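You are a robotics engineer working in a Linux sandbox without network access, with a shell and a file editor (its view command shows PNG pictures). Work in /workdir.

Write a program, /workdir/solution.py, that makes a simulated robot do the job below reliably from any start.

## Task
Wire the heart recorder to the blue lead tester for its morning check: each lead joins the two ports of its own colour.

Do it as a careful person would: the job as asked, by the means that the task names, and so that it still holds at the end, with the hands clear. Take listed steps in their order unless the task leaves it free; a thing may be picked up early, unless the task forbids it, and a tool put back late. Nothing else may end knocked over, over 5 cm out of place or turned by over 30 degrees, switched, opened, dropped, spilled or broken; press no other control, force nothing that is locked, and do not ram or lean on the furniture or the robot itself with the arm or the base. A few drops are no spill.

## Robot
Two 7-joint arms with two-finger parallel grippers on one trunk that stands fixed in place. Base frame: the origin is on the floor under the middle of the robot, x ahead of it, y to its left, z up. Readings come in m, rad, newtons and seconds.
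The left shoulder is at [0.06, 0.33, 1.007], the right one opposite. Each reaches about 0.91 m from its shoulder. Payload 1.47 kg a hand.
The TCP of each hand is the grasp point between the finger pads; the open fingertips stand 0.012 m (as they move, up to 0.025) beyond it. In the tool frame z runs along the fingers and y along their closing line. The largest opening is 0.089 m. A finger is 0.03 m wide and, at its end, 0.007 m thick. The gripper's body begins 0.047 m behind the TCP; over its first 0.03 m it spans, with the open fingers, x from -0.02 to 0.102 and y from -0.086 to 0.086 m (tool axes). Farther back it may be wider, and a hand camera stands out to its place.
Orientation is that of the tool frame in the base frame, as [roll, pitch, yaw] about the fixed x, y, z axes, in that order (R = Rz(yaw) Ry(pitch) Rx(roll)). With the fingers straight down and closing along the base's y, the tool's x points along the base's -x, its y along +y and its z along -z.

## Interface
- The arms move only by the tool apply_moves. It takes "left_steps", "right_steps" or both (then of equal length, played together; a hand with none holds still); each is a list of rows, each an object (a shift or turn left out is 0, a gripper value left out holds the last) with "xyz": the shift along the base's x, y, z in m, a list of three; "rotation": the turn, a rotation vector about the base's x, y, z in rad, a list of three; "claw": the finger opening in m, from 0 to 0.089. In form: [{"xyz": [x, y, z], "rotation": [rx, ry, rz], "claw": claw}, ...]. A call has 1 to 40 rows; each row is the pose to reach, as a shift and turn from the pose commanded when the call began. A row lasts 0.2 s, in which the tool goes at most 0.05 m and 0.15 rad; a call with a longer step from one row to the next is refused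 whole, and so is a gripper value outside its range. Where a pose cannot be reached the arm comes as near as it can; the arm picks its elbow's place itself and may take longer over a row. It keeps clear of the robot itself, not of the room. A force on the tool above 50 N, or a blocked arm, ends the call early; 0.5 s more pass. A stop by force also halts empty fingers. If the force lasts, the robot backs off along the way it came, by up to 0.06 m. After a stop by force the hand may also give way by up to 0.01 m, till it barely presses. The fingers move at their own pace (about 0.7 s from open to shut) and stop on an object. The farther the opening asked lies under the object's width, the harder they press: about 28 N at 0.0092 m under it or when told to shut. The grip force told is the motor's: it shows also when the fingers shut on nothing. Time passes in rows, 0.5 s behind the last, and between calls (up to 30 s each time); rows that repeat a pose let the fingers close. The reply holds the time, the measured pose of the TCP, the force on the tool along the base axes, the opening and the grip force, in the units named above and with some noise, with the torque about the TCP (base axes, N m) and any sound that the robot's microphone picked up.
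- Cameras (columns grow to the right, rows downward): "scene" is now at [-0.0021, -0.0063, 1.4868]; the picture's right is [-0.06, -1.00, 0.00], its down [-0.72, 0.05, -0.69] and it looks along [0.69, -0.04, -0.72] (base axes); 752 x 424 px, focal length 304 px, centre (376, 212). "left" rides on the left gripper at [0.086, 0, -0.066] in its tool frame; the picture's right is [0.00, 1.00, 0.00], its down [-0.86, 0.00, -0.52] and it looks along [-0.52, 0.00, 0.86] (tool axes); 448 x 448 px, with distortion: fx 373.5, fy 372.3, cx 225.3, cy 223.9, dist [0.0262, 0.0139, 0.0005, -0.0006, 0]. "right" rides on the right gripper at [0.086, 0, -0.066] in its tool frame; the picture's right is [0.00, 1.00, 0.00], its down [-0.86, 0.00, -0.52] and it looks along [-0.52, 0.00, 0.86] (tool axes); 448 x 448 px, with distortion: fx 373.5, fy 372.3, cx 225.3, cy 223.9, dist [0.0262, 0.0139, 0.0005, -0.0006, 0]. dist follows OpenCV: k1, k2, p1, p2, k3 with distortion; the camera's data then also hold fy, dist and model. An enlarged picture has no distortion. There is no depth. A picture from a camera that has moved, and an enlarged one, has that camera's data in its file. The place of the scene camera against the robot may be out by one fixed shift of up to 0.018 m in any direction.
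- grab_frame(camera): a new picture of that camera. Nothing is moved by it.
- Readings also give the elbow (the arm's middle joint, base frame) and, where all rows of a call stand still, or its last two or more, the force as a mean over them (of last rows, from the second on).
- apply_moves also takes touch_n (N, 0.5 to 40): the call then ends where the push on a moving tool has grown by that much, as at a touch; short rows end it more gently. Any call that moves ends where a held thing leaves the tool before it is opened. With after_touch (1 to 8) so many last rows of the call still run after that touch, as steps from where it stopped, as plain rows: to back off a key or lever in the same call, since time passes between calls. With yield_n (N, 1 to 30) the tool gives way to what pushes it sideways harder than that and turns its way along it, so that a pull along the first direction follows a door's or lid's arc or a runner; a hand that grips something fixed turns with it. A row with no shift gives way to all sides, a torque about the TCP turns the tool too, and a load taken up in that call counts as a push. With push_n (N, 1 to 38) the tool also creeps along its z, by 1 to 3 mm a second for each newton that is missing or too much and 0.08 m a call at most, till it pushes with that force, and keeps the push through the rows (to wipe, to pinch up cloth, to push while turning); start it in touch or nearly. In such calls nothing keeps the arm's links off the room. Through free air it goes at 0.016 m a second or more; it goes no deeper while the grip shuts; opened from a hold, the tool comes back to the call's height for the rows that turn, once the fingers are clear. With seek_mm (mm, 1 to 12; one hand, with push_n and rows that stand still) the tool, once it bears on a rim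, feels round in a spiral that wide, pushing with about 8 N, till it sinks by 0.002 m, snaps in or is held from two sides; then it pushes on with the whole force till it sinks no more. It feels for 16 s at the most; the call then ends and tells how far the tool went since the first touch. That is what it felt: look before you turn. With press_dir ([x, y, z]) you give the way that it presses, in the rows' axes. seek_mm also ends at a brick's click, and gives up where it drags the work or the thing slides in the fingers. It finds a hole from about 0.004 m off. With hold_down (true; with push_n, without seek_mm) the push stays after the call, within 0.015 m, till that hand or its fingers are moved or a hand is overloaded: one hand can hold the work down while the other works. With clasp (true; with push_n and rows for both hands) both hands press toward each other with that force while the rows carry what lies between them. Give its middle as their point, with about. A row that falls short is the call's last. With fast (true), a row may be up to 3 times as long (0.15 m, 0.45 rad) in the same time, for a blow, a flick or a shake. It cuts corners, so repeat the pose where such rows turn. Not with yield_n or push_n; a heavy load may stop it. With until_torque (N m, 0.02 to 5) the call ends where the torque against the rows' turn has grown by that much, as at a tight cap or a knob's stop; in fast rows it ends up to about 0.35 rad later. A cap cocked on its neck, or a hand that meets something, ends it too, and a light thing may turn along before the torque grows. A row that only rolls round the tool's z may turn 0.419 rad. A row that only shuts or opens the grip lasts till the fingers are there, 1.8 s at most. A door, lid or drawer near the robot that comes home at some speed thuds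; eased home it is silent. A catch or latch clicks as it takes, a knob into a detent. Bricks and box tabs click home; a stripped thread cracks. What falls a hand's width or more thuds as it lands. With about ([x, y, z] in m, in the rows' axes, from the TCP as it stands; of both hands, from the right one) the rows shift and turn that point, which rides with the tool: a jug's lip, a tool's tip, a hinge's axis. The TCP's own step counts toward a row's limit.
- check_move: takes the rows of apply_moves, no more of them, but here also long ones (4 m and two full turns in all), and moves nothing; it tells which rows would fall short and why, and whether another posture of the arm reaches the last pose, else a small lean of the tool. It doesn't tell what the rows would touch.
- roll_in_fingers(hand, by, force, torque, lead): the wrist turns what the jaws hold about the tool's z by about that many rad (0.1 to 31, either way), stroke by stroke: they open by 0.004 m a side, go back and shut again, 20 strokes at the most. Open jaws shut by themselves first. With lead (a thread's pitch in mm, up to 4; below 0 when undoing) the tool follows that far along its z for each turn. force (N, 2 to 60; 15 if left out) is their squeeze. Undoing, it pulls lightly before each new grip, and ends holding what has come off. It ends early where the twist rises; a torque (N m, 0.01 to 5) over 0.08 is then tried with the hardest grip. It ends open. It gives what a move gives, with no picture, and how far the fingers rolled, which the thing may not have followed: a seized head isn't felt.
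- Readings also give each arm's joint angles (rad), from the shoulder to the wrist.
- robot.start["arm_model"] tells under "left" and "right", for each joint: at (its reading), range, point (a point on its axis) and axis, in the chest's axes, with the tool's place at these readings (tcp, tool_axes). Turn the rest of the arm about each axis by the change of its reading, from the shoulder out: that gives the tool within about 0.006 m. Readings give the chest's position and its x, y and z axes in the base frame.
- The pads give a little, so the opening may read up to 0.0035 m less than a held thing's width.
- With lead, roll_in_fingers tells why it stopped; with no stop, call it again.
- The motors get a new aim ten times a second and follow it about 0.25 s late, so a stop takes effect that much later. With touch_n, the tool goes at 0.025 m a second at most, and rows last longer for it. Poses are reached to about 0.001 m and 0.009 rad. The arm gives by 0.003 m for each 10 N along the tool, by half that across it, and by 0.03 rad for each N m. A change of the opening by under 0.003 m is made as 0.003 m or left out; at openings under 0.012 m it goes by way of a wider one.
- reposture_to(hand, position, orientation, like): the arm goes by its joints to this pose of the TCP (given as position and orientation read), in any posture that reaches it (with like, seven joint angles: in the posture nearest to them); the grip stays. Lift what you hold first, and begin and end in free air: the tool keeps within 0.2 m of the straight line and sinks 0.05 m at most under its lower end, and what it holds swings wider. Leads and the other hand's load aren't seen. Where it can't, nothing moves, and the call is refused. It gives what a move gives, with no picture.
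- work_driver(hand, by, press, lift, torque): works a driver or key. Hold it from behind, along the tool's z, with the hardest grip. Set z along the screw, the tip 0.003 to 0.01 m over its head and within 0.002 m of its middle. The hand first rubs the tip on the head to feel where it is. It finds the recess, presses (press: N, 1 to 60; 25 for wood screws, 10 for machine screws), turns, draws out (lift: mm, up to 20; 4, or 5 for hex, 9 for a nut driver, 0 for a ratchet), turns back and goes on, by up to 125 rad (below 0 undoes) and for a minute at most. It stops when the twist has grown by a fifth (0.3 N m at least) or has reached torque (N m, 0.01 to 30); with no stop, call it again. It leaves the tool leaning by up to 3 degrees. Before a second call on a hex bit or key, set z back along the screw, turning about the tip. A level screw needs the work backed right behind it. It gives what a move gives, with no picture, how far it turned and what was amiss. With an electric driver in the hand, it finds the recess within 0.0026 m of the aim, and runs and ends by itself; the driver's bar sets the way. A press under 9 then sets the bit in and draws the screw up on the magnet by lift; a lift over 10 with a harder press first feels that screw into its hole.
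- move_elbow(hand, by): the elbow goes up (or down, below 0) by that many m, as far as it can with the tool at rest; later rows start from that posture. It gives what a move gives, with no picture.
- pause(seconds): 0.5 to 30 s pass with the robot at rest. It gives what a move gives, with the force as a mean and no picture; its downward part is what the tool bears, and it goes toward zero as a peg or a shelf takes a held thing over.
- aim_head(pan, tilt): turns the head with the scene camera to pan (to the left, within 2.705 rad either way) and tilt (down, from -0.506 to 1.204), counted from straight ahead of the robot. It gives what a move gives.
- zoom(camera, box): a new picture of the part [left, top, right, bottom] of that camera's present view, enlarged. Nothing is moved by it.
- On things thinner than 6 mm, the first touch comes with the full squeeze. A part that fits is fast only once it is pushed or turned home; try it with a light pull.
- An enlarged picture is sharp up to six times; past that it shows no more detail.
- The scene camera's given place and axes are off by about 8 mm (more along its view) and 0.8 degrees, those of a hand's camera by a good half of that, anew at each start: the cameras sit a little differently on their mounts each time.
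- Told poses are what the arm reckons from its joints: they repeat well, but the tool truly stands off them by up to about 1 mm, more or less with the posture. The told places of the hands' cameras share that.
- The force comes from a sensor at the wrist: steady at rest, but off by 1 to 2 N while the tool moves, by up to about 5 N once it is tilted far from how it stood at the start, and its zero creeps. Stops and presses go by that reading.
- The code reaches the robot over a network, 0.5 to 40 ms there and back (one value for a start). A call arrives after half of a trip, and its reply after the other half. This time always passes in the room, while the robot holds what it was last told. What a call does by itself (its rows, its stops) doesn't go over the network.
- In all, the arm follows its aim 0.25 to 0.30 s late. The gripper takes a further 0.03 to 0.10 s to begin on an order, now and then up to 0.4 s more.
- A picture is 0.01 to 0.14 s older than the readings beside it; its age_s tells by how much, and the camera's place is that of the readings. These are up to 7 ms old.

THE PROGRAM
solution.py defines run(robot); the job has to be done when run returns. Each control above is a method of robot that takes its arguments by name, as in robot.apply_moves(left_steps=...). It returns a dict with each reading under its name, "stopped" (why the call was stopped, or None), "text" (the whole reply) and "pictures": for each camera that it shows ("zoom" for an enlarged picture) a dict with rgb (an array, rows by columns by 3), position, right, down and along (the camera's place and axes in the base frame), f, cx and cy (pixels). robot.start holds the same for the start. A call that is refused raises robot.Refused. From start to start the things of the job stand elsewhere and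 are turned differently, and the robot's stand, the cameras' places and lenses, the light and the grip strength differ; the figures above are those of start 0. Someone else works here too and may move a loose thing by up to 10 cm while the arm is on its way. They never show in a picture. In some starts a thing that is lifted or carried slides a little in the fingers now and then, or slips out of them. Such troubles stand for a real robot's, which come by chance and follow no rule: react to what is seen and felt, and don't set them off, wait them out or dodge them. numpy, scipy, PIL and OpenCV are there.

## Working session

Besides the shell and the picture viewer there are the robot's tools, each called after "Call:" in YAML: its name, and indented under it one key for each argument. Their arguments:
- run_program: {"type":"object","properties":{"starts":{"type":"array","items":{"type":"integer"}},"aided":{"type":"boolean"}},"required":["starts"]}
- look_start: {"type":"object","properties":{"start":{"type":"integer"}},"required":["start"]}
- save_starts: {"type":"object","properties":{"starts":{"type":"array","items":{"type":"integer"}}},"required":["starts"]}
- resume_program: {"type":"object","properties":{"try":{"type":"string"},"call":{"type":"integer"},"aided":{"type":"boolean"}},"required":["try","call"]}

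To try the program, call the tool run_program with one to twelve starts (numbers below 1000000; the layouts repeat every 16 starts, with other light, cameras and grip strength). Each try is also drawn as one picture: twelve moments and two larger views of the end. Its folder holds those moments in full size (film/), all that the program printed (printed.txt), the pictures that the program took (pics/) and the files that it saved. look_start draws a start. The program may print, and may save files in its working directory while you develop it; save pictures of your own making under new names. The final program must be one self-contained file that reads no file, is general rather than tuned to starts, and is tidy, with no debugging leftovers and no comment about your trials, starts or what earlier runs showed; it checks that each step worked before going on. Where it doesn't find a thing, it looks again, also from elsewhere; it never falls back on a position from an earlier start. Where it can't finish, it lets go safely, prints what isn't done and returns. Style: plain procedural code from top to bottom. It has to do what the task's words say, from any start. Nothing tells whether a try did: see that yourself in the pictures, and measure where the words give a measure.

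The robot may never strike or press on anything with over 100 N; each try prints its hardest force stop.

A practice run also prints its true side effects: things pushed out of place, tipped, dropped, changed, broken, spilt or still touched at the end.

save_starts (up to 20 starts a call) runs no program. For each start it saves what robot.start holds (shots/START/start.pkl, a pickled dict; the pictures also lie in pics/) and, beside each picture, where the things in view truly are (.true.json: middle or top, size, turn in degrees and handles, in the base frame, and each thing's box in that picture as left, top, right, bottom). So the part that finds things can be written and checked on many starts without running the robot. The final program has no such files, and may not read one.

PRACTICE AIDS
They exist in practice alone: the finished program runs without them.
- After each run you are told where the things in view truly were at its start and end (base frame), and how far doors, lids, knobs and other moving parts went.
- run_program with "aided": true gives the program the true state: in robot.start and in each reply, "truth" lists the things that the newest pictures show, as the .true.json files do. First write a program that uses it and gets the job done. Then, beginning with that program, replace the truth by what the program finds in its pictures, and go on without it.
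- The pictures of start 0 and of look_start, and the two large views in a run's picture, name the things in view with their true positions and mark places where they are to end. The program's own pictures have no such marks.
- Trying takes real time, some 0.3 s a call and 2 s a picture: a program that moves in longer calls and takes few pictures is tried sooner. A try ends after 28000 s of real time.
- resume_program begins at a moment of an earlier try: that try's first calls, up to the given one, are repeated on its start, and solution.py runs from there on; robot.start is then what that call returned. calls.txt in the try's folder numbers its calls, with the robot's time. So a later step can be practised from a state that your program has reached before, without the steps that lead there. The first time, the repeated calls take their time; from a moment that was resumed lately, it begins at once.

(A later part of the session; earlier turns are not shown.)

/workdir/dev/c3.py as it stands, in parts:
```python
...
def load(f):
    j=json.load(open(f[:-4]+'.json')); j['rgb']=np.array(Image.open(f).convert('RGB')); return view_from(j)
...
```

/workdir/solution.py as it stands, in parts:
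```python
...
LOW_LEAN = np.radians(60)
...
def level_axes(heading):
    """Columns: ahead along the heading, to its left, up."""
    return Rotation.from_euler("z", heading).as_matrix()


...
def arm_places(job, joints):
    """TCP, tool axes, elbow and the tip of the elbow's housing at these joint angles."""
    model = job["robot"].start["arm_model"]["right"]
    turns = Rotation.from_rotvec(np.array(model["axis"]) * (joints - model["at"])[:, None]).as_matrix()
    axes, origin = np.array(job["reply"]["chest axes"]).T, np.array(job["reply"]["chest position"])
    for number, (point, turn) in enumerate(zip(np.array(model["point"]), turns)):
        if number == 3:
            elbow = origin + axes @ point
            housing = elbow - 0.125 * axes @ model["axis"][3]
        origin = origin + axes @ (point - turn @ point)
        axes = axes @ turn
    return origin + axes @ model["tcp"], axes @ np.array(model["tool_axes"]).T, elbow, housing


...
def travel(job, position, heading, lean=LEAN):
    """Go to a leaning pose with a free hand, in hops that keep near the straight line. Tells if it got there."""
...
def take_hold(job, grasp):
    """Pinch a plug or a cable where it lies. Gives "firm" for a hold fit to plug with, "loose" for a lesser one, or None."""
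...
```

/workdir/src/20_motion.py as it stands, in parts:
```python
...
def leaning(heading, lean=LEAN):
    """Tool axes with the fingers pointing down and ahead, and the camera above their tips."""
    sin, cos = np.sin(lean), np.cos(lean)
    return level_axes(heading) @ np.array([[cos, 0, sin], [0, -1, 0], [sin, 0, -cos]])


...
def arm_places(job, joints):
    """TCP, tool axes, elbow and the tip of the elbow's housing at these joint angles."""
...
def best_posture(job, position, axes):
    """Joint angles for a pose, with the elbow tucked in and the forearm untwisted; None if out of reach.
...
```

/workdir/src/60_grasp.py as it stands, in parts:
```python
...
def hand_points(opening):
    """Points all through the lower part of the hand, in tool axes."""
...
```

View /workdir/runs/030_start38/film.png

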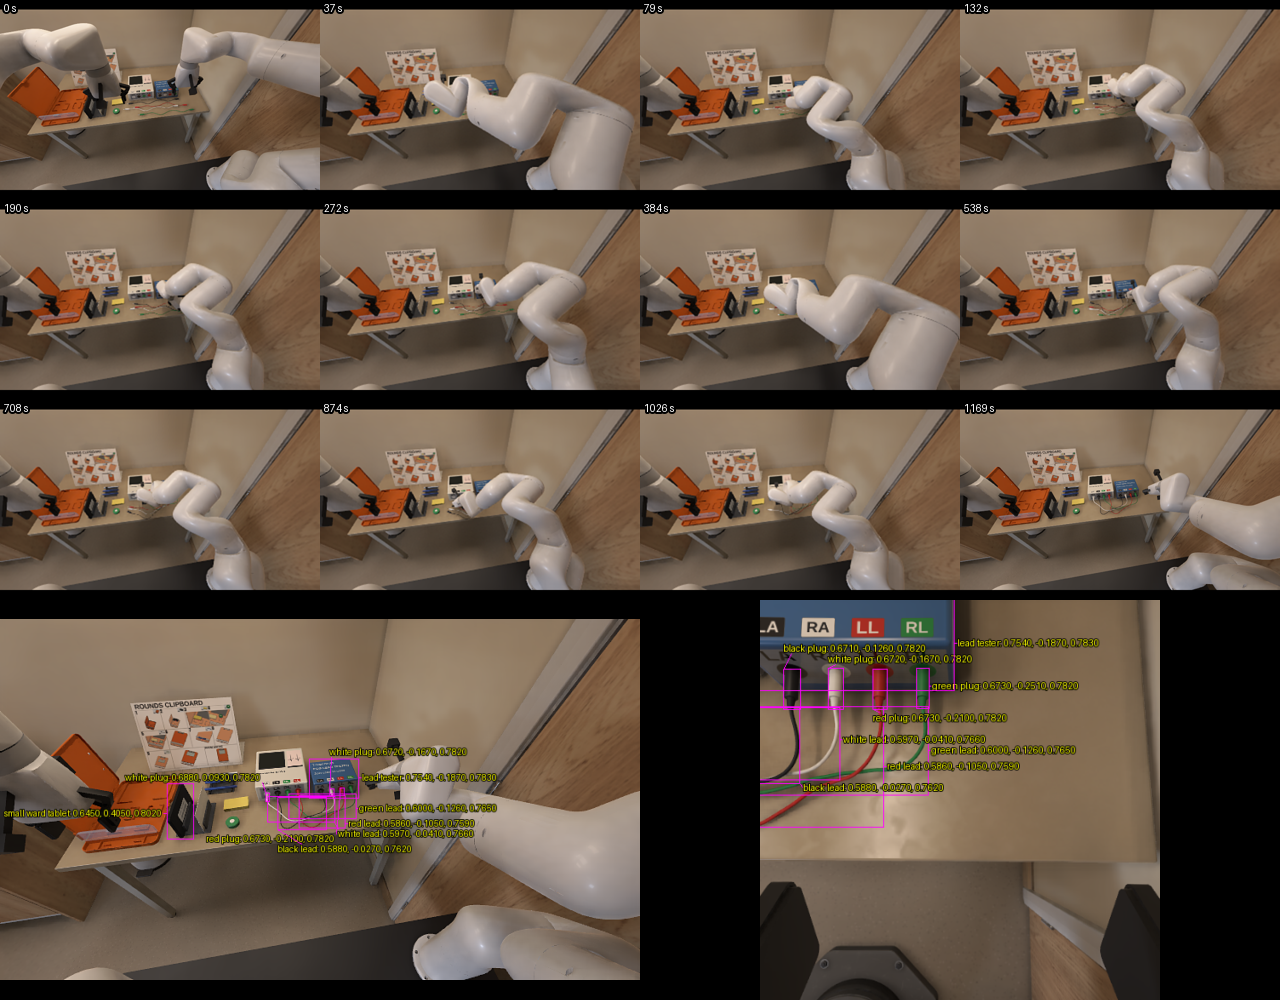

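```bash
cd /workdir; grep -n -B14 -A22 '#340' runs/030_start38/log.txt | cut -c1-330; echo; sed -n 335,345p runs/030_start38/calls.txt | cut -c1-300
```

```text
254-< see_to_plug None
255-> survey #323 t=581.1
256-  pic 326
257-  pic 328
258-  pic 330
259-< survey 3
260-= loose_plugs [{colour:white, middle:[0.6072, 0.1212, 0.7466], heading:1.3005, score:0.7662, radius:0.0060}, {colour:green, middle:[0.5375, 0.0454, 0.7466], heading:1.3011, score:0.7184, radius:0.0060}, {colour:red, middle:[0.6256, 0.1166, 0.7466], heading:1.2216, score:0.7101, radius:0.0060}, {colour:black, middle:[0.6709, 
261-= next_plug [{colour:black, middle:[0.6709, 0.1152, 0.7466], heading:0.9657, score:0.6183, radius:0.0060}, False]
262-> see_to_plug #330 t=588.9
263-  > look_closely {colour:black, middle:[0.6709, 0.1152, 0.7466], heading:0.9657, score:0.6183, radius:0.0060} #330 t=588.9
264-    pic 333
265-  < look_closely {colour:black, middle:[0.6714, 0.1155, 0.7466], heading:0.9720, score:0.7729, radius:0.0060}
266-  > take_hold {position:[0.6534, 0.088, 0.7693], heading:0.8628, lean:0.6981, opening:0.0135, pinch:[0.6563, 0.0915, 0.7406], radius:0.0020, backwards:False, clutter:0.5838, cost:16.2564} #333 t=596.5
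267-    = touch_down 0.7405 d=-0.0000
268:    !! #340 apply_moves [0.6527, 0.088, 0.7721] [-1.5, -0.4, 0.3] 0.0027 stopped in row 1 (right hand): the force on the tool passed its limit at 50 N (the readings are from after the stop); the commanded pose is now the measured one []
269-  < take_hold loose
270-    hang 0.0256 gap 0.0027
271-    joints [0.33, 0.9, 0.35, 1.68, 0.18, -0.06, -0.59]
272:  > lay_down #340 t=609.5
273:    > carry [0.5497, 0.1177, 0.7693] 0.6946 #340 t=609.5
274-      haul [0.5497, 0.1177, 0.8256] 0.6946 F0 [0.1, 0.7, -0.5] |  ho0.090 dj0.28 F[0.0, 0.6, -0.6] |  ho0.132 dj0.22 F[0.2, 0.4, -0.5]
275-    < carry True
276-    > put_down #346 t=620.6
277-      = touch_down 0.7430 d=0.0024
278-      > let_go #349 t=626.7
279-        haul [0.5374, 0.107, 0.9306] 0.6950 F0 [-0.4, 0.6, -0.6] |  ho0.116 dj0.20 F[0.3, 0.4, -0.1] |  ho0.077 dj0.11 F[-0.2, 0.5, -0.3]
280-      < let_go None
281-    < put_down None
282-  < lay_down None
283-< see_to_plug None
284-> survey #354 t=637.6
285-  pic 357
286-  pic 359
287-  pic 361
288-< survey 3
289-= loose_plugs [{colour:white, middle:[0.6071, 0.1224, 0.7466], heading:1.2108, score:0.7580, radius:0.0060}, {colour:red, middle:[0.6256, 0.1167, 0.7466], heading:1.2229, score:0.6717, radius:0.0060}, {colour:green, middle:[0.5296, 0.0501, 0.7466], heading:1.4122, score:0.6117, radius:0.0060}, {colour:black, middle:[0.5785, 
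290-= next_plug [{colour:green, middle:[0.5296, 0.0501, 0.7466], heading:1.4122, score:0.6117, radius:0.0060}, False]
291-> see_to_plug #361 t=644.6
292-  > look_closely {colour:green, middle:[0.5296, 0.0501, 0.7466], heading:1.4122, score:0.6117, radius:0.0060} #361 t=644.6
293-    pic 364
294-  < look_closely {colour:green, middle:[0.5297, 0.0516, 0.7466], heading:1.4097, score:0.7738, radius:0.0060}
295-  > take_hold {position:[0.528, 0.0406, 0.7693], heading:1.4097, lean:0.6981, opening:0.0190, pinch:[0.5287, 0.045, 0.7406], radius:0.0060, backwards:False, clutter:4.1106, cost:4.1106} #364 t=655.3

335 600.3 s apply_moves
336 603.7 s apply_moves
337 604.6 s apply_moves
338 607.8 s apply_moves
339 608.5 s apply_moves
340 609.5 s apply_moves
341 610.7 s apply_moves
342 613.2 s apply_moves
343 616.0 s apply_moves
344 617.2 s reposture_to
345 619.7 s apply_moves
```

```bash
cd /workdir; sed -n 1,130p runs/030_start37/log.txt | cut -c1-300 | grep -v '^ *pic'
```

```text
> find_panels #3 t=11.2
< find_panels True
  state [-1.5792, 2.157, -0.4214, 13.2062, -4.6186, 5.4893] 0.7417 [{score:0.8882, middle:[0.7017, 0.0243, 0.7837], heading:-0.0555, name:recorder}, {score:0.8853, middle:[0.6916, -0.2063, 0.7837], heading:-0.1029, name:tester}]
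> survey #16 t=28.1
< survey 3
> feel_bench #24 t=38.9
  = touch_down 0.7408 d=-0.0009
< feel_bench True
  state [-1.5773, 2.3001, 0.488, 13.2062, -4.6186, 5.4893] 0.7408 [{score:0.8882, middle:[0.7017, 0.0243, 0.7828], heading:-0.0555, name:recorder}, {score:0.8853, middle:[0.6916, -0.2063, 0.7828], heading:-0.1029, name:tester}]
= front_edge 0.5027
> survey #29 t=50.8
< survey 3
= loose_plugs [{colour:black, middle:[0.636, -0.2713, 0.7468], heading:-1.5350, score:0.7447, radius:0.0060}, {colour:black, middle:[0.6232, 0.1161, 0.7468], heading:1.6059, score:0.6983, radius:0.0060}, {colour:green, middle:[0.554, 0.1009, 0.7468], heading:1.5557, score:0.6821, radius:0.0060}, {co
= next_plug [{colour:red, middle:[0.729, -0.3866, 0.7468], heading:-1.2452, score:0.5729, radius:0.0060}, False]
> see_to_plug #36 t=57.5
  > look_closely {colour:red, middle:[0.729, -0.3866, 0.7468], heading:-1.2452, score:0.5729, radius:0.0060} #36 t=57.5
  < look_closely {colour:red, middle:[0.7289, -0.3877, 0.7468], heading:-1.2629, score:0.7055, radius:0.0060}
  > take_hold {position:[0.6947, -0.3443, 0.7662], heading:-0.1165, lean:1.0472, opening:0.0189, pinch:[0.7087, -0.346, 0.7408], radius:0.0020, backwards:False, clutter:0.0730, cost:24.2094} #39 t=65.6
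    = touch_down 0.7412 d=0.0004
  < take_hold loose
    hang 0.0199 gap 0.0026
    joints [0.27, 0.91, -0.29, 2.12, 0.07, -0.89, 0.25]
  > lay_down #47 t=82.5
    > carry [0.6029, -0.2867, 0.7695] -1.6737 #47 t=82.5
      haul [0.6029, -0.2867, 0.8708] -1.6737 F0 [0.2, 0.2, 0.1] |  ho0.149 dj0.86 F[0.3, -0.1, 0.5] |  ho0.167 dj0.35 F[-0.2, -0.1, 0.7] |  ho0.155 dj0.24 F[-0.2, -0.1, 1.0] |  ho0.127 dj0.21 F[-0.9, -0.4, 0.8]
    < carry True
    > put_down #57 t=100.0
      > let_go #59 t=105.2
        haul [0.6042, -0.2707, 0.9308] -1.6740 F0 [-0.5, -0.6, 0.8] |  ho0.095 dj0.00 F[0.0, 0.2, 1.3] |  ho0.084 dj0.03 F[-0.1, 0.1, 1.0]
      < let_go None
    < put_down None
  < lay_down None
< see_to_plug None
> survey #63 t=113.3
  = refit_panel [red, green, black, white, red, green, black, white, black] {score:0.8810, middle:[0.6784, -0.1802, 0.7828], heading:-0.3038, name:tester}
  !! TRACK moved [0.6916, -0.2063, 0.7828] {score:0.8810, middle:[0.6784, -0.1802, 0.7828], heading:-0.3038, name:tester}
< survey 3
= loose_plugs [{colour:green, middle:[0.555, 0.1031, 0.7468], heading:1.5463, score:0.7613, radius:0.0060}, {colour:white, middle:[0.5845, 0.1385, 0.7468], heading:1.5554, score:0.7379, radius:0.0060}, {colour:black, middle:[0.624, 0.118, 0.7468], heading:1.6091, score:0.7121, radius:0.0060}, {colou
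= next_plug [{colour:black, middle:[0.6304, -0.2683, 0.7468], heading:-1.4455, score:0.6414, radius:0.0060}, False]
> see_to_plug #71 t=123.3
  > look_closely {colour:black, middle:[0.6304, -0.2683, 0.7468], heading:-1.4455, score:0.6414, radius:0.0060} #71 t=123.3
  < look_closely {colour:black, middle:[0.63, -0.2711, 0.7468], heading:-1.4502, score:0.6671, radius:0.0060}
  > take_hold {position:[0.6212, -0.2282, 0.7662], heading:-1.1567, lean:1.0472, opening:0.0122, pinch:[0.6269, -0.241, 0.7408], radius:0.0020, backwards:False, clutter:0.0682, cost:19.6654} #74 t=130.9
    = touch_down 0.7407 d=-0.0001
  < take_hold loose
    hang 0.0204 gap 0.0026
    joints [0.97, 0.89, -0.56, 1.76, -0.79, 0.94, 2.31]
  > lay_down #81 t=144.5
    > carry [0.5969, -0.174, 0.7695] -1.4383 #81 t=144.5
      haul [0.5969, -0.174, 0.8708] -1.4383 F0 [0.0, -0.1, 1.0] |  ho0.118 dj0.11 F[-0.5, -0.4, 1.0]
    < carry True
    > put_down #84 t=152.8
      = touch_down 0.7403 d=-0.0005
      > let_go #87 t=161.8
        haul [0.5948, -0.1575, 0.9308] -1.4370 F0 [-0.5, -0.4, 0.9] |  ho0.127 dj0.09 F[-0.4, -0.2, 1.1] |  ho0.113 dj0.13 F[-0.3, -0.3, 1.0]
      < let_go None
    < put_down None
  < lay_down None
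< see_to_plug None
> survey #91 t=171.1
< survey 3
= loose_plugs [{colour:white, middle:[0.5737, -0.2522, 0.7468], heading:-1.5788, score:0.7599, radius:0.0060}, {colour:white, middle:[0.5848, 0.1363, 0.7468], heading:1.5332, score:0.7279, radius:0.0060}, {colour:green, middle:[0.555, 0.1012, 0.7468], heading:1.5408, score:0.7159, radius:0.0060}, {c
= next_plug [{colour:red, middle:[0.594, -0.321, 0.7468], heading:-2.8390, score:0.5966, radius:0.0060}, False]
> see_to_plug #100 t=182.0
  > look_closely {colour:red, middle:[0.594, -0.321, 0.7468], heading:-2.8390, score:0.5966, radius:0.0060} #100 t=182.0
  < look_closely {colour:red, middle:[0.5933, -0.3233, 0.7468], heading:-2.8374, score:0.6693, radius:0.0060}
  > take_hold {position:[0.5888, -0.3235, 0.7695], heading:0.0249, lean:0.6981, opening:0.0264, pinch:[0.5933, -0.3233, 0.7408], radius:0.0060, backwards:True, clutter:0.0043, cost:21.3825} #104 t=190.5
    = touch_down 0.7414 d=0.0006
  < take_hold loose
    hang 0.0228 gap 0.0125
    joints [0.64, 0.68, -0.8, 2.43, -0.66, -0.68, 0.81]
  > lay_down #112 t=206.3
    > carry [0.5383, -0.1405, 0.7695] 1.7033 #112 t=206.3
      !! REFUSED reposture_to it found no way there; nothing moved
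      haul [0.5383, -0.1405, 0.8258] 1.7033 F0 [0.1, -0.2, -0.3] |  ho0.000 dj-1.00 F[0.1, -0.2, -0.5] |  ho0.000 dj-1.00 F[0.0, -0.1, -0.8] |  ho0.015 dj-1.00 F[0.3, -0.6, -1.0] |  ho0.029 dj3.05 F[0.3, -0.1, -0.6]
    < carry True
    > put_down #119 t=220.1
      = touch_down 0.7420 d=0.0012
      > let_go #122 t=226.8
        haul [0.5405, -0.1566, 0.9308] 1.7100 F0 [0.3, -0.3, -0.9] |  ho0.020 dj3.07 F[0.6, 0.2, -0.4] |  ho-0.016 dj0.20 F[0.5, -0.4, -1.2]
      < let_go None
    < put_down None
  < lay_down None
< see_to_plug None
> survey #128 t=241.6
< survey 3
= loose_plugs [{colour:white, middle:[0.5739, -0.2524, 0.7468], heading:-1.5846, score:0.7613, radius:0.0060}, {colour:red, middle:[0.5427, -0.1427, 0.7468], heading:-1.4066, score:0.7239, radius:0.0060}, {colour:green, middle:[0.5546, 0.1014, 0.7468], heading:1.5464, score:0.6924, radius:0.0060}, {
= next_plug [{colour:red, middle:[0.5427, -0.1427, 0.7468], heading:-1.4066, score:0.7239, radius:0.0060}, True]
> see_to_plug #137 t=254.7
  > look_closely {colour:red, middle:[0.5427, -0.1427, 0.7468], heading:-1.4066, score:0.7239, radius:0.0060} #137 t=254.7
  < look_closely {colour:red, middle:[0.5421, -0.1459, 0.7468], heading:-1.3199, score:0.7845, radius:0.0060}
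  > take_hold {position:[0.5393, -0.1351, 0.7695], heading:-1.3199, lean:0.6981, opening:0.0190, pinch:[0.5405, -0.1395, 0.7408], radius:0.0060, backwards:False, clutter:3.0089, cost:3.0089} #140 t=262.3
    = touch_down 0.7425 d=0.0017
  < take_hold firm
    hang 0.0235 gap 0.0125
    joints [1.14, 0.75, -0.6, 1.82, -0.31, 0.97, 2.16]
  > lay_down #147 t=275.6
    > carry [0.6179, -0.1402, 0.7695] -1.4383 #147 t=275.6
      haul [0.6179, -0.1402, 0.8258] -1.4383 F0 [-0.1, -1.0, 0.9] |  ho0.166 dj0.19 F[0.0, -0.7, 0.7]
    < carry True
    > put_down #151 t=284.6
      = touch_down 0.7437 d=0.0029
      > let_go #154 t=290.9
        haul [0.6158, -0.124, 0.9308] -1.4350 F0 [-0.3, -0.9, 0.8] |  ho0.142 dj0.01 F[0.4, -0.9, 1.2] |  ho0.132 dj0.06 F[-0.2, -0.8, 1.5]
      < let_go None
    < put_down None
```

```bash
cd /workdir; grep -n -B22 -A16 '#286' runs/030_start35/log.txt | cut -c1-330; grep state runs/030_start35/log.txt
```

```text
199-  > plug_in #250 t=470.3
200-    > face_port #250 t=470.3
201-      > carry [0.6171, -0.2612, 0.8058] -0.0436 #250 t=470.3
202-        haul [0.6171, -0.2612, 0.8254] -0.0436 F0 [0.0, -0.5, -0.8] |  ho0.095 dj0.30 F[-0.2, -0.7, -0.9] |  ho0.119 dj0.47 F[-0.7, -0.4, -0.9] |  ho0.039 dj0.39 F[-0.6, -0.1, -0.8]
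203-      < carry True
204-      pic 259
205-      = refit_panel [red, green, white] {score:0.8909, middle:[0.709, -0.2023, 0.7824], heading:-0.0435, name:tester}
206-      pic 262
207-      = refit_panel [red, green] {score:0.8909, middle:[0.7092, -0.2023, 0.7824], heading:-0.0430, name:tester}
208-    < face_port True
209-    > find_hole #262 t=488.3
210-      press 3.5 lim 6.0 -> [0.1, 4.9, -0.4] 0.1:-3.1,0.1,-1.0
211-      press 4.0 lim 3.1 -> [3.6, 0.5, 0.7] 2.4:-1.1,0.1,-2.1 3.6:-3.5,0.5,-1.2
212-    < find_hole 0.0001
213-    press 11.5 lim 6.1 -> [7.7, 0.6, 1.1] 3.9:-5.0,-0.2,-1.4 5.1:-7.7,0.3,-0.6 7.7:-6.3,0.4,-1.1
214-    > push_home #273 t=503.4
215-      regrip [-0.0057, 0, -0.0090] 0.0123 [0.2, 0.3, 0.1]
216-      press 11.5 lim 11.4 -> [1.8, 0.4, -8.4] 0.5:-3.8,0.0,0.5 0.7:-7.2,0.7,0.5 1.3:-9.9,-0.3,0.8 1.8:-11.7,0.5,0.3
217-      twist -> [3.5, 0.4, -8.2] [-9.8, 0.0, -0.8] 0.0123 False
218-      twist -> [5.9, 0.5, -8.7] [-9.9, 0.2, -0.6] 0.0123 False
219-      !! #285 apply_moves [0.6753, -0.2639, 0.7974] [-10.9, -0.7, -1.2] 0.0123 None ['heard: snap']
220-      twist -> [7.8, -0.0, -8.4] [-10.4, -0.5, -0.6] 0.0123 True
221:      !! #286 apply_moves [0.6759, -0.2641, 0.797] [-11.1, -0.2, -1.6] 0.0123 None ['the right forearm leant on something, up to 4 N']
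222-      twist -> [8.4, -0.2, -8.8] [-10.5, -0.6, -0.8] 0.0123 True
223-    < push_home True
224-    > let_go #287 t=550.3
225-      haul [0.6593, -0.2635, 0.9304] -0.0420 F0 [-0.8, -0.2, -0.9] |  ho0.008 dj0.06 F[-0.7, -0.6, -0.8] |  ho0.001 dj0.01 F[-0.8, -0.4, -0.7]
226-    < let_go None
227-  < plug_in True
228-    aim [0.3327, 0.4746] joints [0.77, 0.24, -0.65, 2.25, 0.01, 0.01, 0.22]
229-< see_to_plug None
230-> survey #291 t=559.2
231-  pic 294
232-  pic 296
233-  pic 298
234-< survey 3
235-= loose_plugs [{colour:green, middle:[0.5432, 0.0062, 0.7464], heading:1.3158, score:0.8057, radius:0.0060}, {colour:black, middle:[0.6343, 0.0266, 0.7464], heading:0.4616, score:0.7246, radius:0.0060}, {colour:red, middle:[0.6239, 0.1049, 0.7464], heading:1.3579, score:0.6937, radius:0.0060}, {colour:white, middle:[0.5793, 
236-= next_plug [{colour:red, middle:[0.6239, 0.1049, 0.7464], heading:1.3579, score:0.6937, radius:0.0060}, False]
237-> see_to_plug #298 t=567.2
  state [3.3211, -3.6835, -0.1822, 6.5006, 7.6196, -4.0615] 0.7447 [{score:0.9451, middle:[0.6914, 0.0235, 0.7867], heading:-0.0525, name:recorder}, {score:0.8909, middle:[0.7089, -0.2026, 0.7867], heading:-0.0423, name:tester}]
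  state [3.3115, -3.0027, 4.1371, 6.5006, 7.6196, -4.0615] 0.7404 [{score:0.9451, middle:[0.6914, 0.0235, 0.7824], heading:-0.0525, name:recorder}, {score:0.8909, middle:[0.7089, -0.2026, 0.7824], heading:-0.0423, name:tester}]
```

```bash
cd /workdir; cat dev/pv.py; cat dev/lab.py; ls runs/030_start37/film runs/030_start37/pics | head -40; python3 dev/pv.py 030_start37 3 1 32 34 36 39 66 69
```

```text
import sys,glob,numpy as np,cv2
from PIL import Image
def picmap(run):
    d='/workdir/runs/'+run
    calls=[int(l.split()[0]) for l in open(d+'/calls.txt') if 'grab_frame' in l or 'zoom' in l]
    fs=sorted((f for f in glob.glob(d+'/pics/*.png') if not f.split('/')[-1].startswith('000_')),key=lambda f:int(f.split('/')[-1].split('_')[0]))
    return dict(zip(calls[-len(fs):],fs))
if __name__=='__main__':
    # pv.py run cols scale calls...
    m=picmap(sys.argv[1]); cols=int(sys.argv[2]); sc=float(sys.argv[3]); ims=[]
    for n in map(int,sys.argv[4:]):
        k=min(m,key=lambda c:abs(c-n)); im=np.array(Image.open(m[k]).convert('RGB'))[:340]
        im=cv2.resize(im,None,fx=sc,fy=sc,interpolation=cv2.INTER_CUBIC if sc>1 else cv2.INTER_AREA); cv2.putText(im,str(k),(4,16),0,0.6,(255,255,0),2); ims.append(im)
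    H=max(i.shape[0] for i in ims); W=max(i.shape[1] for i in ims); out=np.zeros(((len(ims)+cols-1)//cols*H,cols*W,3),np.uint8)
    for k,im in enumerate(ims): out[k//cols*H:k//cols*H+im.shape[0],k%cols*W:k%cols*W+im.shape[1]]=im
    Image.fromarray(out).save('/workdir/dev/a.png')
import sys,pickle,glob,time,types,numpy as np,cv2
exec(''.join(open(f).read() for f in sorted(glob.glob('/workdir/src/[1-8]*.py'))),globals())
from PIL import Image
np.set_printoptions(precision=4,suppress=True,linewidth=220)
def save(name,im): Image.fromarray(np.clip(np.nan_to_num(im),0,255).astype(np.uint8)).save('/workdir/dev/'+name)
def logs(pat='01[23]_start*'):
    for d in sorted(glob.glob('/workdir/runs/'+pat)):
        yield d.split('/')[-1],pickle.load(open(d+'/log.pkl','rb'))
def true_panels(L):
    T={}
    for e in L:
        for t in e['truth'] or []:
            if t['name'] in('heart recorder','lead tester'):
                yaw=np.radians((t['yaw']+45)%90-45); f=np.array(t['centre'])-level_axes(yaw)[:,0]*(0.12 if 'rec' in t['name'] else 0.07); f[2]=0.782
                T[t['name']]=(f,yaw)
    return [T['heart recorder'],T['lead tester']]
runs/030_start37/film:
00_0s.png
01_50s.png
02_88s.png
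03_151s.png
04_241s.png
05_376s.png
06_523s.png
07_732s.png
08_917s.png
09_1133s.png
10_1325s.png
11_1559s.png

runs/030_start37/pics:
000_left.json
000_left.png
000_right.json
000_right.png
000_scene.json
000_scene.png
007_right.json
007_right.png
009_right.json
009_right.png
011_right.json
011_right.png
016_right.json
016_right.png
020_right.json
020_right.png
024_right.json
024_right.png
026_right.json
026_right.png
030_right.json
030_right.png
040_right.json
040_right.png
043_right.json
```

View /workdir/runs/030_start37/film.png

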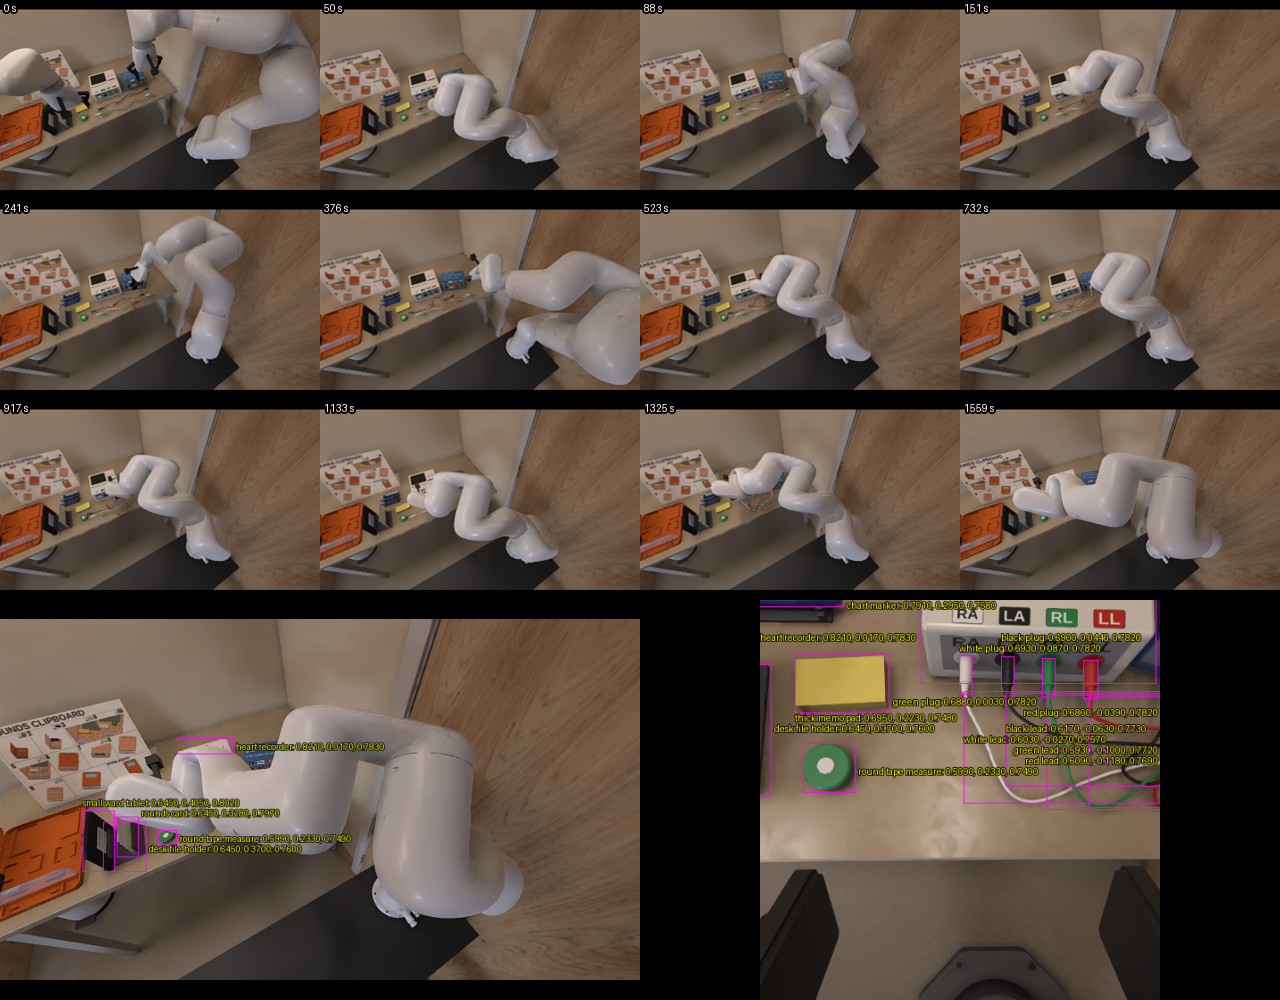

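View /workdir/dev/a.png

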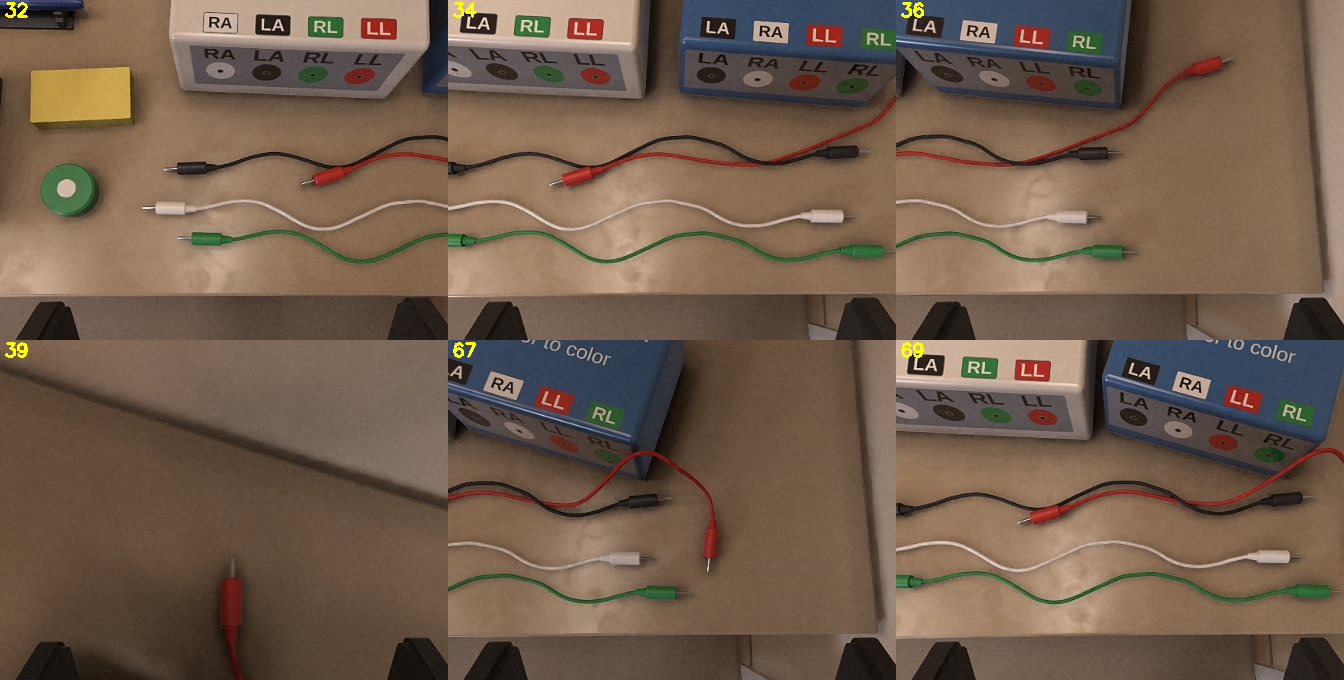

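View /workdir/runs/030_start37/film/02_88s.png

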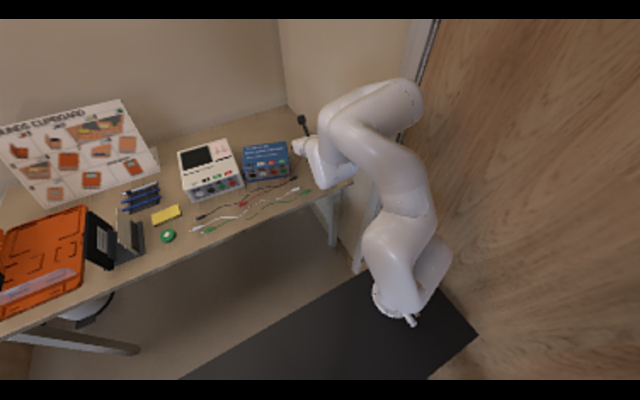

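```bash
cd /workdir; cat dev/x10.py dev/x11.py; sed -n 34,50p runs/030_start37/calls.txt; cp solution.py dev/sol_030.py; cp -r src src_v3
```

```text
LOG=open('x.txt','w')
def show(job,tag=''):
    r=job['reply']; p=job['P']; A=level_axes(p['heading'])
    F=(felt_force(job)-job['zero force'])@A; T=(np.array(r['right_ft_torque'])-job['zero torque'])@A
    pos,tool=tool_pose(job); Rr=tool@leaning(p['heading']).T; rot=np.degrees(Rotation.from_matrix(Rr).as_rotvec()@A)
    arm=Rr@A@np.array([0.039,0,-job['hang']])
    M=T-np.cross(arm@A,F)
    snd=[l for l in r['text'].split('\n') if 'heard' in l or 'leant' in l]
    job['pin']=(pos+arm-port_place(p,job['C']))@A*1000
    print('%-8s pin %5.1f %4.1f %4.1f rot %4.1f %4.1f %4.1f F %5.1f %4.1f %4.1f M %3.0f %3.0f %3.0f'%(tag,*job['pin'],*rot,*F,*(M*1000)),*snd,r['stopped'] or '',file=LOG); LOG.flush()
    return F
_play=play
def play(job,rows,**k):
    r=_play(job,rows,**k); show(job,'twist' if 'about' in k else 'gap%.1f'%(held_width(job)*1000) if 'claw' in rows[0] else ''); return r
def zoom(job,box=[150,150,300,300]):
    r=job['robot'].zoom(camera='right',box=box)
    print('   zoom',[(t['name'][:9],t['centre'],t['yaw'],t['tilt']) for t in r.get('truth',[]) if 'plug' in t['name'] or 'recorder' in t['name'] or 'tester' in t['name']],file=LOG)
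def setup(robot):
    P={'middle':np.array([0.692,-0.2064,0.7824]),'heading':-0.0981,'order':('black','white','red','green'),'plugged':{}}
    return {'robot':robot,'reply':robot.start,'P':P,'C':'white','hang':0.0238,'zero force':np.array([-0.5,-0.1,0.2]),'zero torque':np.zeros(3),'snapped':False},P
def rock(job,P,axis,deg):
    A=level_axes(P['heading']); about=(port_place(P,job['C'])+0.005*A[:,0]-tool_pose(job)[0]).tolist()
    for d in (deg,-deg,-deg,deg):
        nudge(job,(0,0,0),A[:,axis]*np.radians(d),rest=2,about=about)
def run(robot):
    job,P=setup(robot); show(job,'start'); zoom(job)
    ease_off(job,P); set_claw(job,0.02); nudge(job,(0,0,0),rest=2); job['zero force']=felt_force(job); job['zero torque']=np.array(job['reply']['right_ft_torque']); zoom(job)
    nudge(job,(0,0,0),claw=0); nudge(job,(0,0,0),rest=2)
    press(job,P,'white',11.5,0.02); zoom(job)
    rock(job,P,2,2); press(job,P,'white',11.5,0.02); zoom(job)
    rock(job,P,1,2); press(job,P,'white',11.5,0.02); zoom(job)
    for F in (14,16,18,20): press(job,P,'white',F,0.02)
    zoom(job)
    LOG.close()
34 55.6 s grab_frame
35 57.5 s reposture_to
36 57.5 s grab_frame
37 63.7 s reposture_to
38 65.6 s reposture_to
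39 65.6 s grab_frame
40 68.7 s reposture_to
41 71.7 s reposture_to
42 73.1 s apply_moves
43 76.5 s apply_moves
44 77.5 s apply_moves
45 80.8 s apply_moves
46 81.5 s apply_moves
47 82.5 s apply_moves
48 83.8 s apply_moves
49 88.5 s apply_moves
50 90.1 s apply_moves
```

```bash
cd /workdir; cat > dev/x13.py <<'EOF'
import json
class W:
    def __init__(s,rb): s.rb=rb; s.start=dict(rb.start,arm_model=ARM); s.Refused=rb.Refused
    def __getattr__(s,n):
        fn=getattr(s.rb,n)
        def g(**k):
            r=fn(**k)
            if n not in('grab_frame','zoom'):
                t=s.rb.grab_frame(camera='scene').get('truth',[])+s.rb.grab_frame(camera='right').get('truth',[])
                print(n,r['right_position'],r['right_force'],r['stopped'],[(x['centre'],x['yaw']) for x in t if 'tester' in x['name']][:1],[l for l in r['text'].split('\n') if 'leant' in l or 'heard' in l])
            return r
        return g
def run(robot):
    rb=W(robot)
    job={'robot':rb,'reply':robot.start,'right bound':-0.40,'bench':0.7408,'snapped':False}
    t=robot.grab_frame(camera='right').get('truth',[]); print([(x['centre'],x['yaw']) for x in t if 'tester' in x['name']])
    travel(job,np.array([0.7290,-0.3866,0.7468])+level_axes(-1.2452)@(-0.035,0,0.125),-1.2452)
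    g={'position':np.array([0.6947,-0.3443,0.7662]),'heading':-0.1165,'lean':LOW_LEAN,'opening':0.0189,'radius':0.002,'square':False}
    print(take_hold(job,g))
EOF
python3 - <<'EOF'
import pickle,glob
S=pickle.load(open('/workdir/shots/5/start.pkl','rb'))
src=''.join(open(f).read() for f in sorted(glob.glob('/workdir/src/*.py')))
open('/workdir/solution.py','w').write(src+'\nARM='+repr(S['arm_model'])+'\n'+open('/workdir/dev/x13.py').read())
EOF
python3 -m py_compile solution.py
```

```text
(no output)
```

Call:
resume_program:
  try: "030_start37"
  call: 36
  aided: true

```text
start 37: the program ran to its end; ended at 78 s after 31 calls; force stops 0; side effects: w red lead is still touched; picture: runs/031_start37/film.png
truly, at the start (base frame, m): green lead middle [0.546, -0.093, 0.742]; green plug middle [0.553, 0.102, 0.746], turned 4.0 degrees; green plug middle [0.539, -0.289, 0.746], turned 4.0 degrees; white lead middle [0.578, -0.06, 0.742]; white plug middle [0.583, 0.136, 0.746], turned 4.0 degrees; white plug middle [0.573, -0.256, 0.746], turned 4.0 degrees; red lead middle [0.651, -0.21, 0.742]; red plug middle [0.614, -0.015, 0.746], turned 21.0 degrees; red plug middle [0.729, -0.39, 0.746], turned 22.0 degrees; black lead middle [0.637, -0.08, 0.743]; black plug middle [0.623, 0.117, 0.746], turned 7.0 degrees; black plug middle [0.636, -0.275, 0.746], turned 4.0 degrees; round tape measure middle [0.6, 0.23, 0.749], turned -90.0 degrees; rounds card middle [0.645, 0.328, 0.797], turned 180.0 degrees; thick memo pad middle [0.695, 0.223, 0.748], turned -87.0 degrees; small ward tablet middle [0.645, 0.405, 0.802], turned 180.0 degrees
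truly, at the end (base frame, m): green lead middle [0.546, -0.093, 0.742]; green plug middle [0.553, 0.102, 0.746], turned 4.0 degrees; green plug middle [0.539, -0.289, 0.746], turned 4.0 degrees; white lead middle [0.578, -0.06, 0.742]; white plug middle [0.583, 0.136, 0.746], turned 4.0 degrees; white plug middle [0.573, -0.256, 0.746], turned 4.0 degrees; red lead middle [0.651, -0.219, 0.742]; red plug middle [0.615, -0.026, 0.746], turned 24.0 degrees; red plug middle [0.751, -0.369, 0.746], turned 60.0 degrees; black lead middle [0.637, -0.08, 0.743]; black plug middle [0.623, 0.117, 0.746], turned 7.0 degrees; black plug middle [0.636, -0.275, 0.746], turned 166.0 degrees; lead tester middle [0.759, -0.213, 0.783], turned -97.0 degrees; heart recorder middle [0.82, 0.017, 0.783], turned -93.0 degrees; small ward tablet middle [0.645, 0.405, 0.802], turned 180.0 degrees
[([0.761, -0.214, 0.782], -96.0)]
reposture_to [0.6025, -0.3275, 0.9314] [-0.5, 0.4, 0.6] None [([0.761, -0.214, 0.782], -96.0)] []
reposture_to [0.7178, -0.354, 0.8718] [-0.1, -0.6, 0.9] None [([0.761, -0.214, 0.782], -96.0)] []
reposture_to [0.7062, -0.3491, 0.865] [0.0, 0.0, 2.5] None [([0.761, -0.214, 0.782], -96.0)] []
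reposture_to [0.6949, -0.3445, 0.8562] [0.6, 0.4, 0.3] None [([0.759, -0.213, 0.783], -97.0)] []
apply_moves [0.695, -0.3445, 0.8562] [0.7, 0.6, 0.5] None [([0.759, -0.213, 0.783], -97.0)] []
apply_moves [0.6946, -0.3438, 0.7841] [0.5, 0.1, 0.7] None [([0.759, -0.213, 0.783], -97.0)] []
apply_moves [0.6945, -0.3444, 0.7822] [0.0, 0.1, 0.2] None [([0.759, -0.213, 0.783], -97.0)] []
apply_moves [0.6944, -0.3447, 0.7663] [0.5, -0.1, 1.0] stopped in row 14 (right hand): the force on the tool changed by as much as was asked; the commanded pose now lies on the row's line, as far along as the tool got [([0.759, -0.213, 0.783], -97.0)] []
apply_moves [0.6943, -0.3447, 0.7672] [0.3, 0.0, 0.5] None [([0.759, -0.213, 0.783], -97.0)] []
apply_moves [0.6943, -0.3447, 0.7673] [0.3, 0.1, 0.5] None [([0.759, -0.213, 0.783], -97.0)] []
loose
```

```bash
cd /workdir; cat > dev/d1.py <<'EOF'
from lab import *
START=pickle.load(open('/workdir/shots/5/start.pkl','rb'))
job={'robot':types.SimpleNamespace(start=START),'reply':START,'right bound':-0.40}
def sag(a,b):
    ja,jb=best_posture(job,*a),best_posture(job,*b)
    print(ja,jb)
    for t in np.linspace(0,1,7):
        p,T,e,h=arm_places(job,ja+t*(jb-ja))
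        pts=p+hand_points(0.089)@T.T
        print('  %.2f'%t,p,(p-(a[0]+t*(b[0]-a[0]))),'low %.3f'%pts[:,2].min(),'housing',h)
A=(np.array([0.7178,-0.354,0.8718]),leaning(-1.2452)); B=(np.array([0.7062,-0.3491,0.865]),leaning(-0.68,LOW_LEAN)); C=(np.array([0.6949,-0.3445,0.8562]),leaning(-0.1165,LOW_LEAN))
sag(A,B); sag(B,C)
EOF
cd dev; python3 d1.py
```

```text
[ 0.6133  0.7633 -0.6221  1.5321 -0.3643  0.8557  1.6349] [ 0.9961  0.8546 -1.111   1.9489 -1.2525  0.103   2.25  ]
  0.00 [ 0.7178 -0.354   0.8718] [0. 0. 0.] low 0.842 housing [ 0.2838 -0.3339  1.2395]
  0.17 [ 0.7287 -0.366   0.8783] [ 0.0128 -0.0129  0.0077] low 0.848 housing [ 0.2786 -0.3199  1.2442]
  0.33 [ 0.7363 -0.37    0.8835] [ 0.0224 -0.0176  0.014 ] low 0.853 housing [ 0.2722 -0.3057  1.2488]
  0.50 [ 0.7391 -0.3678  0.8853] [ 0.0271 -0.0162  0.0169] low 0.856 housing [ 0.2647 -0.2914  1.2534]
  0.67 [ 0.7357 -0.3619  0.8827] [ 0.0256 -0.0112  0.0155] low 0.854 housing [ 0.2559 -0.277   1.2579]
  0.83 [ 0.7249 -0.355   0.8756] [ 0.0168 -0.005   0.0095] low 0.848 housing [ 0.2458 -0.2628  1.2622]
  1.00 [ 0.7062 -0.3491  0.865 ] [0. 0. 0.] low 0.839 housing [ 0.2344 -0.2489  1.2661]
[ 0.9961  0.8546 -1.111   1.9489 -1.2525  0.103   2.25  ] [ 0.3358  0.6338 -0.3565  2.2425  0.0481 -0.7308  0.2244]
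  0.00 [ 0.7062 -0.3491  0.865 ] [0. 0. 0.] low 0.839 housing [ 0.2344 -0.2489  1.2661]
  0.17 [ 0.6917 -0.3308  0.8154] [-0.0127  0.0175 -0.0482] low 0.786 housing [ 0.25   -0.2754  1.2621]
  0.33 [ 0.6854 -0.3097  0.7914] [-0.017   0.0379 -0.0707] low 0.761 housing [ 0.2615 -0.302   1.2575]
  0.50 [ 0.6872 -0.2957  0.7895] [-0.0134  0.0511 -0.0711] low 0.755 housing [ 0.2692 -0.3281  1.2527]
  0.67 [ 0.6931 -0.2956  0.8039] [-0.0056  0.0504 -0.0553] low 0.769 housing [ 0.2733 -0.3533  1.248 ]
  0.83 [ 0.6976 -0.3123  0.8281] [ 0.0009  0.0329 -0.0296] low 0.795 housing [ 0.2743 -0.3771  1.2436]
  1.00 [ 0.6949 -0.3445  0.8562] [-0. -0.  0.] low 0.830 housing [ 0.2726 -0.3991  1.2397]
```

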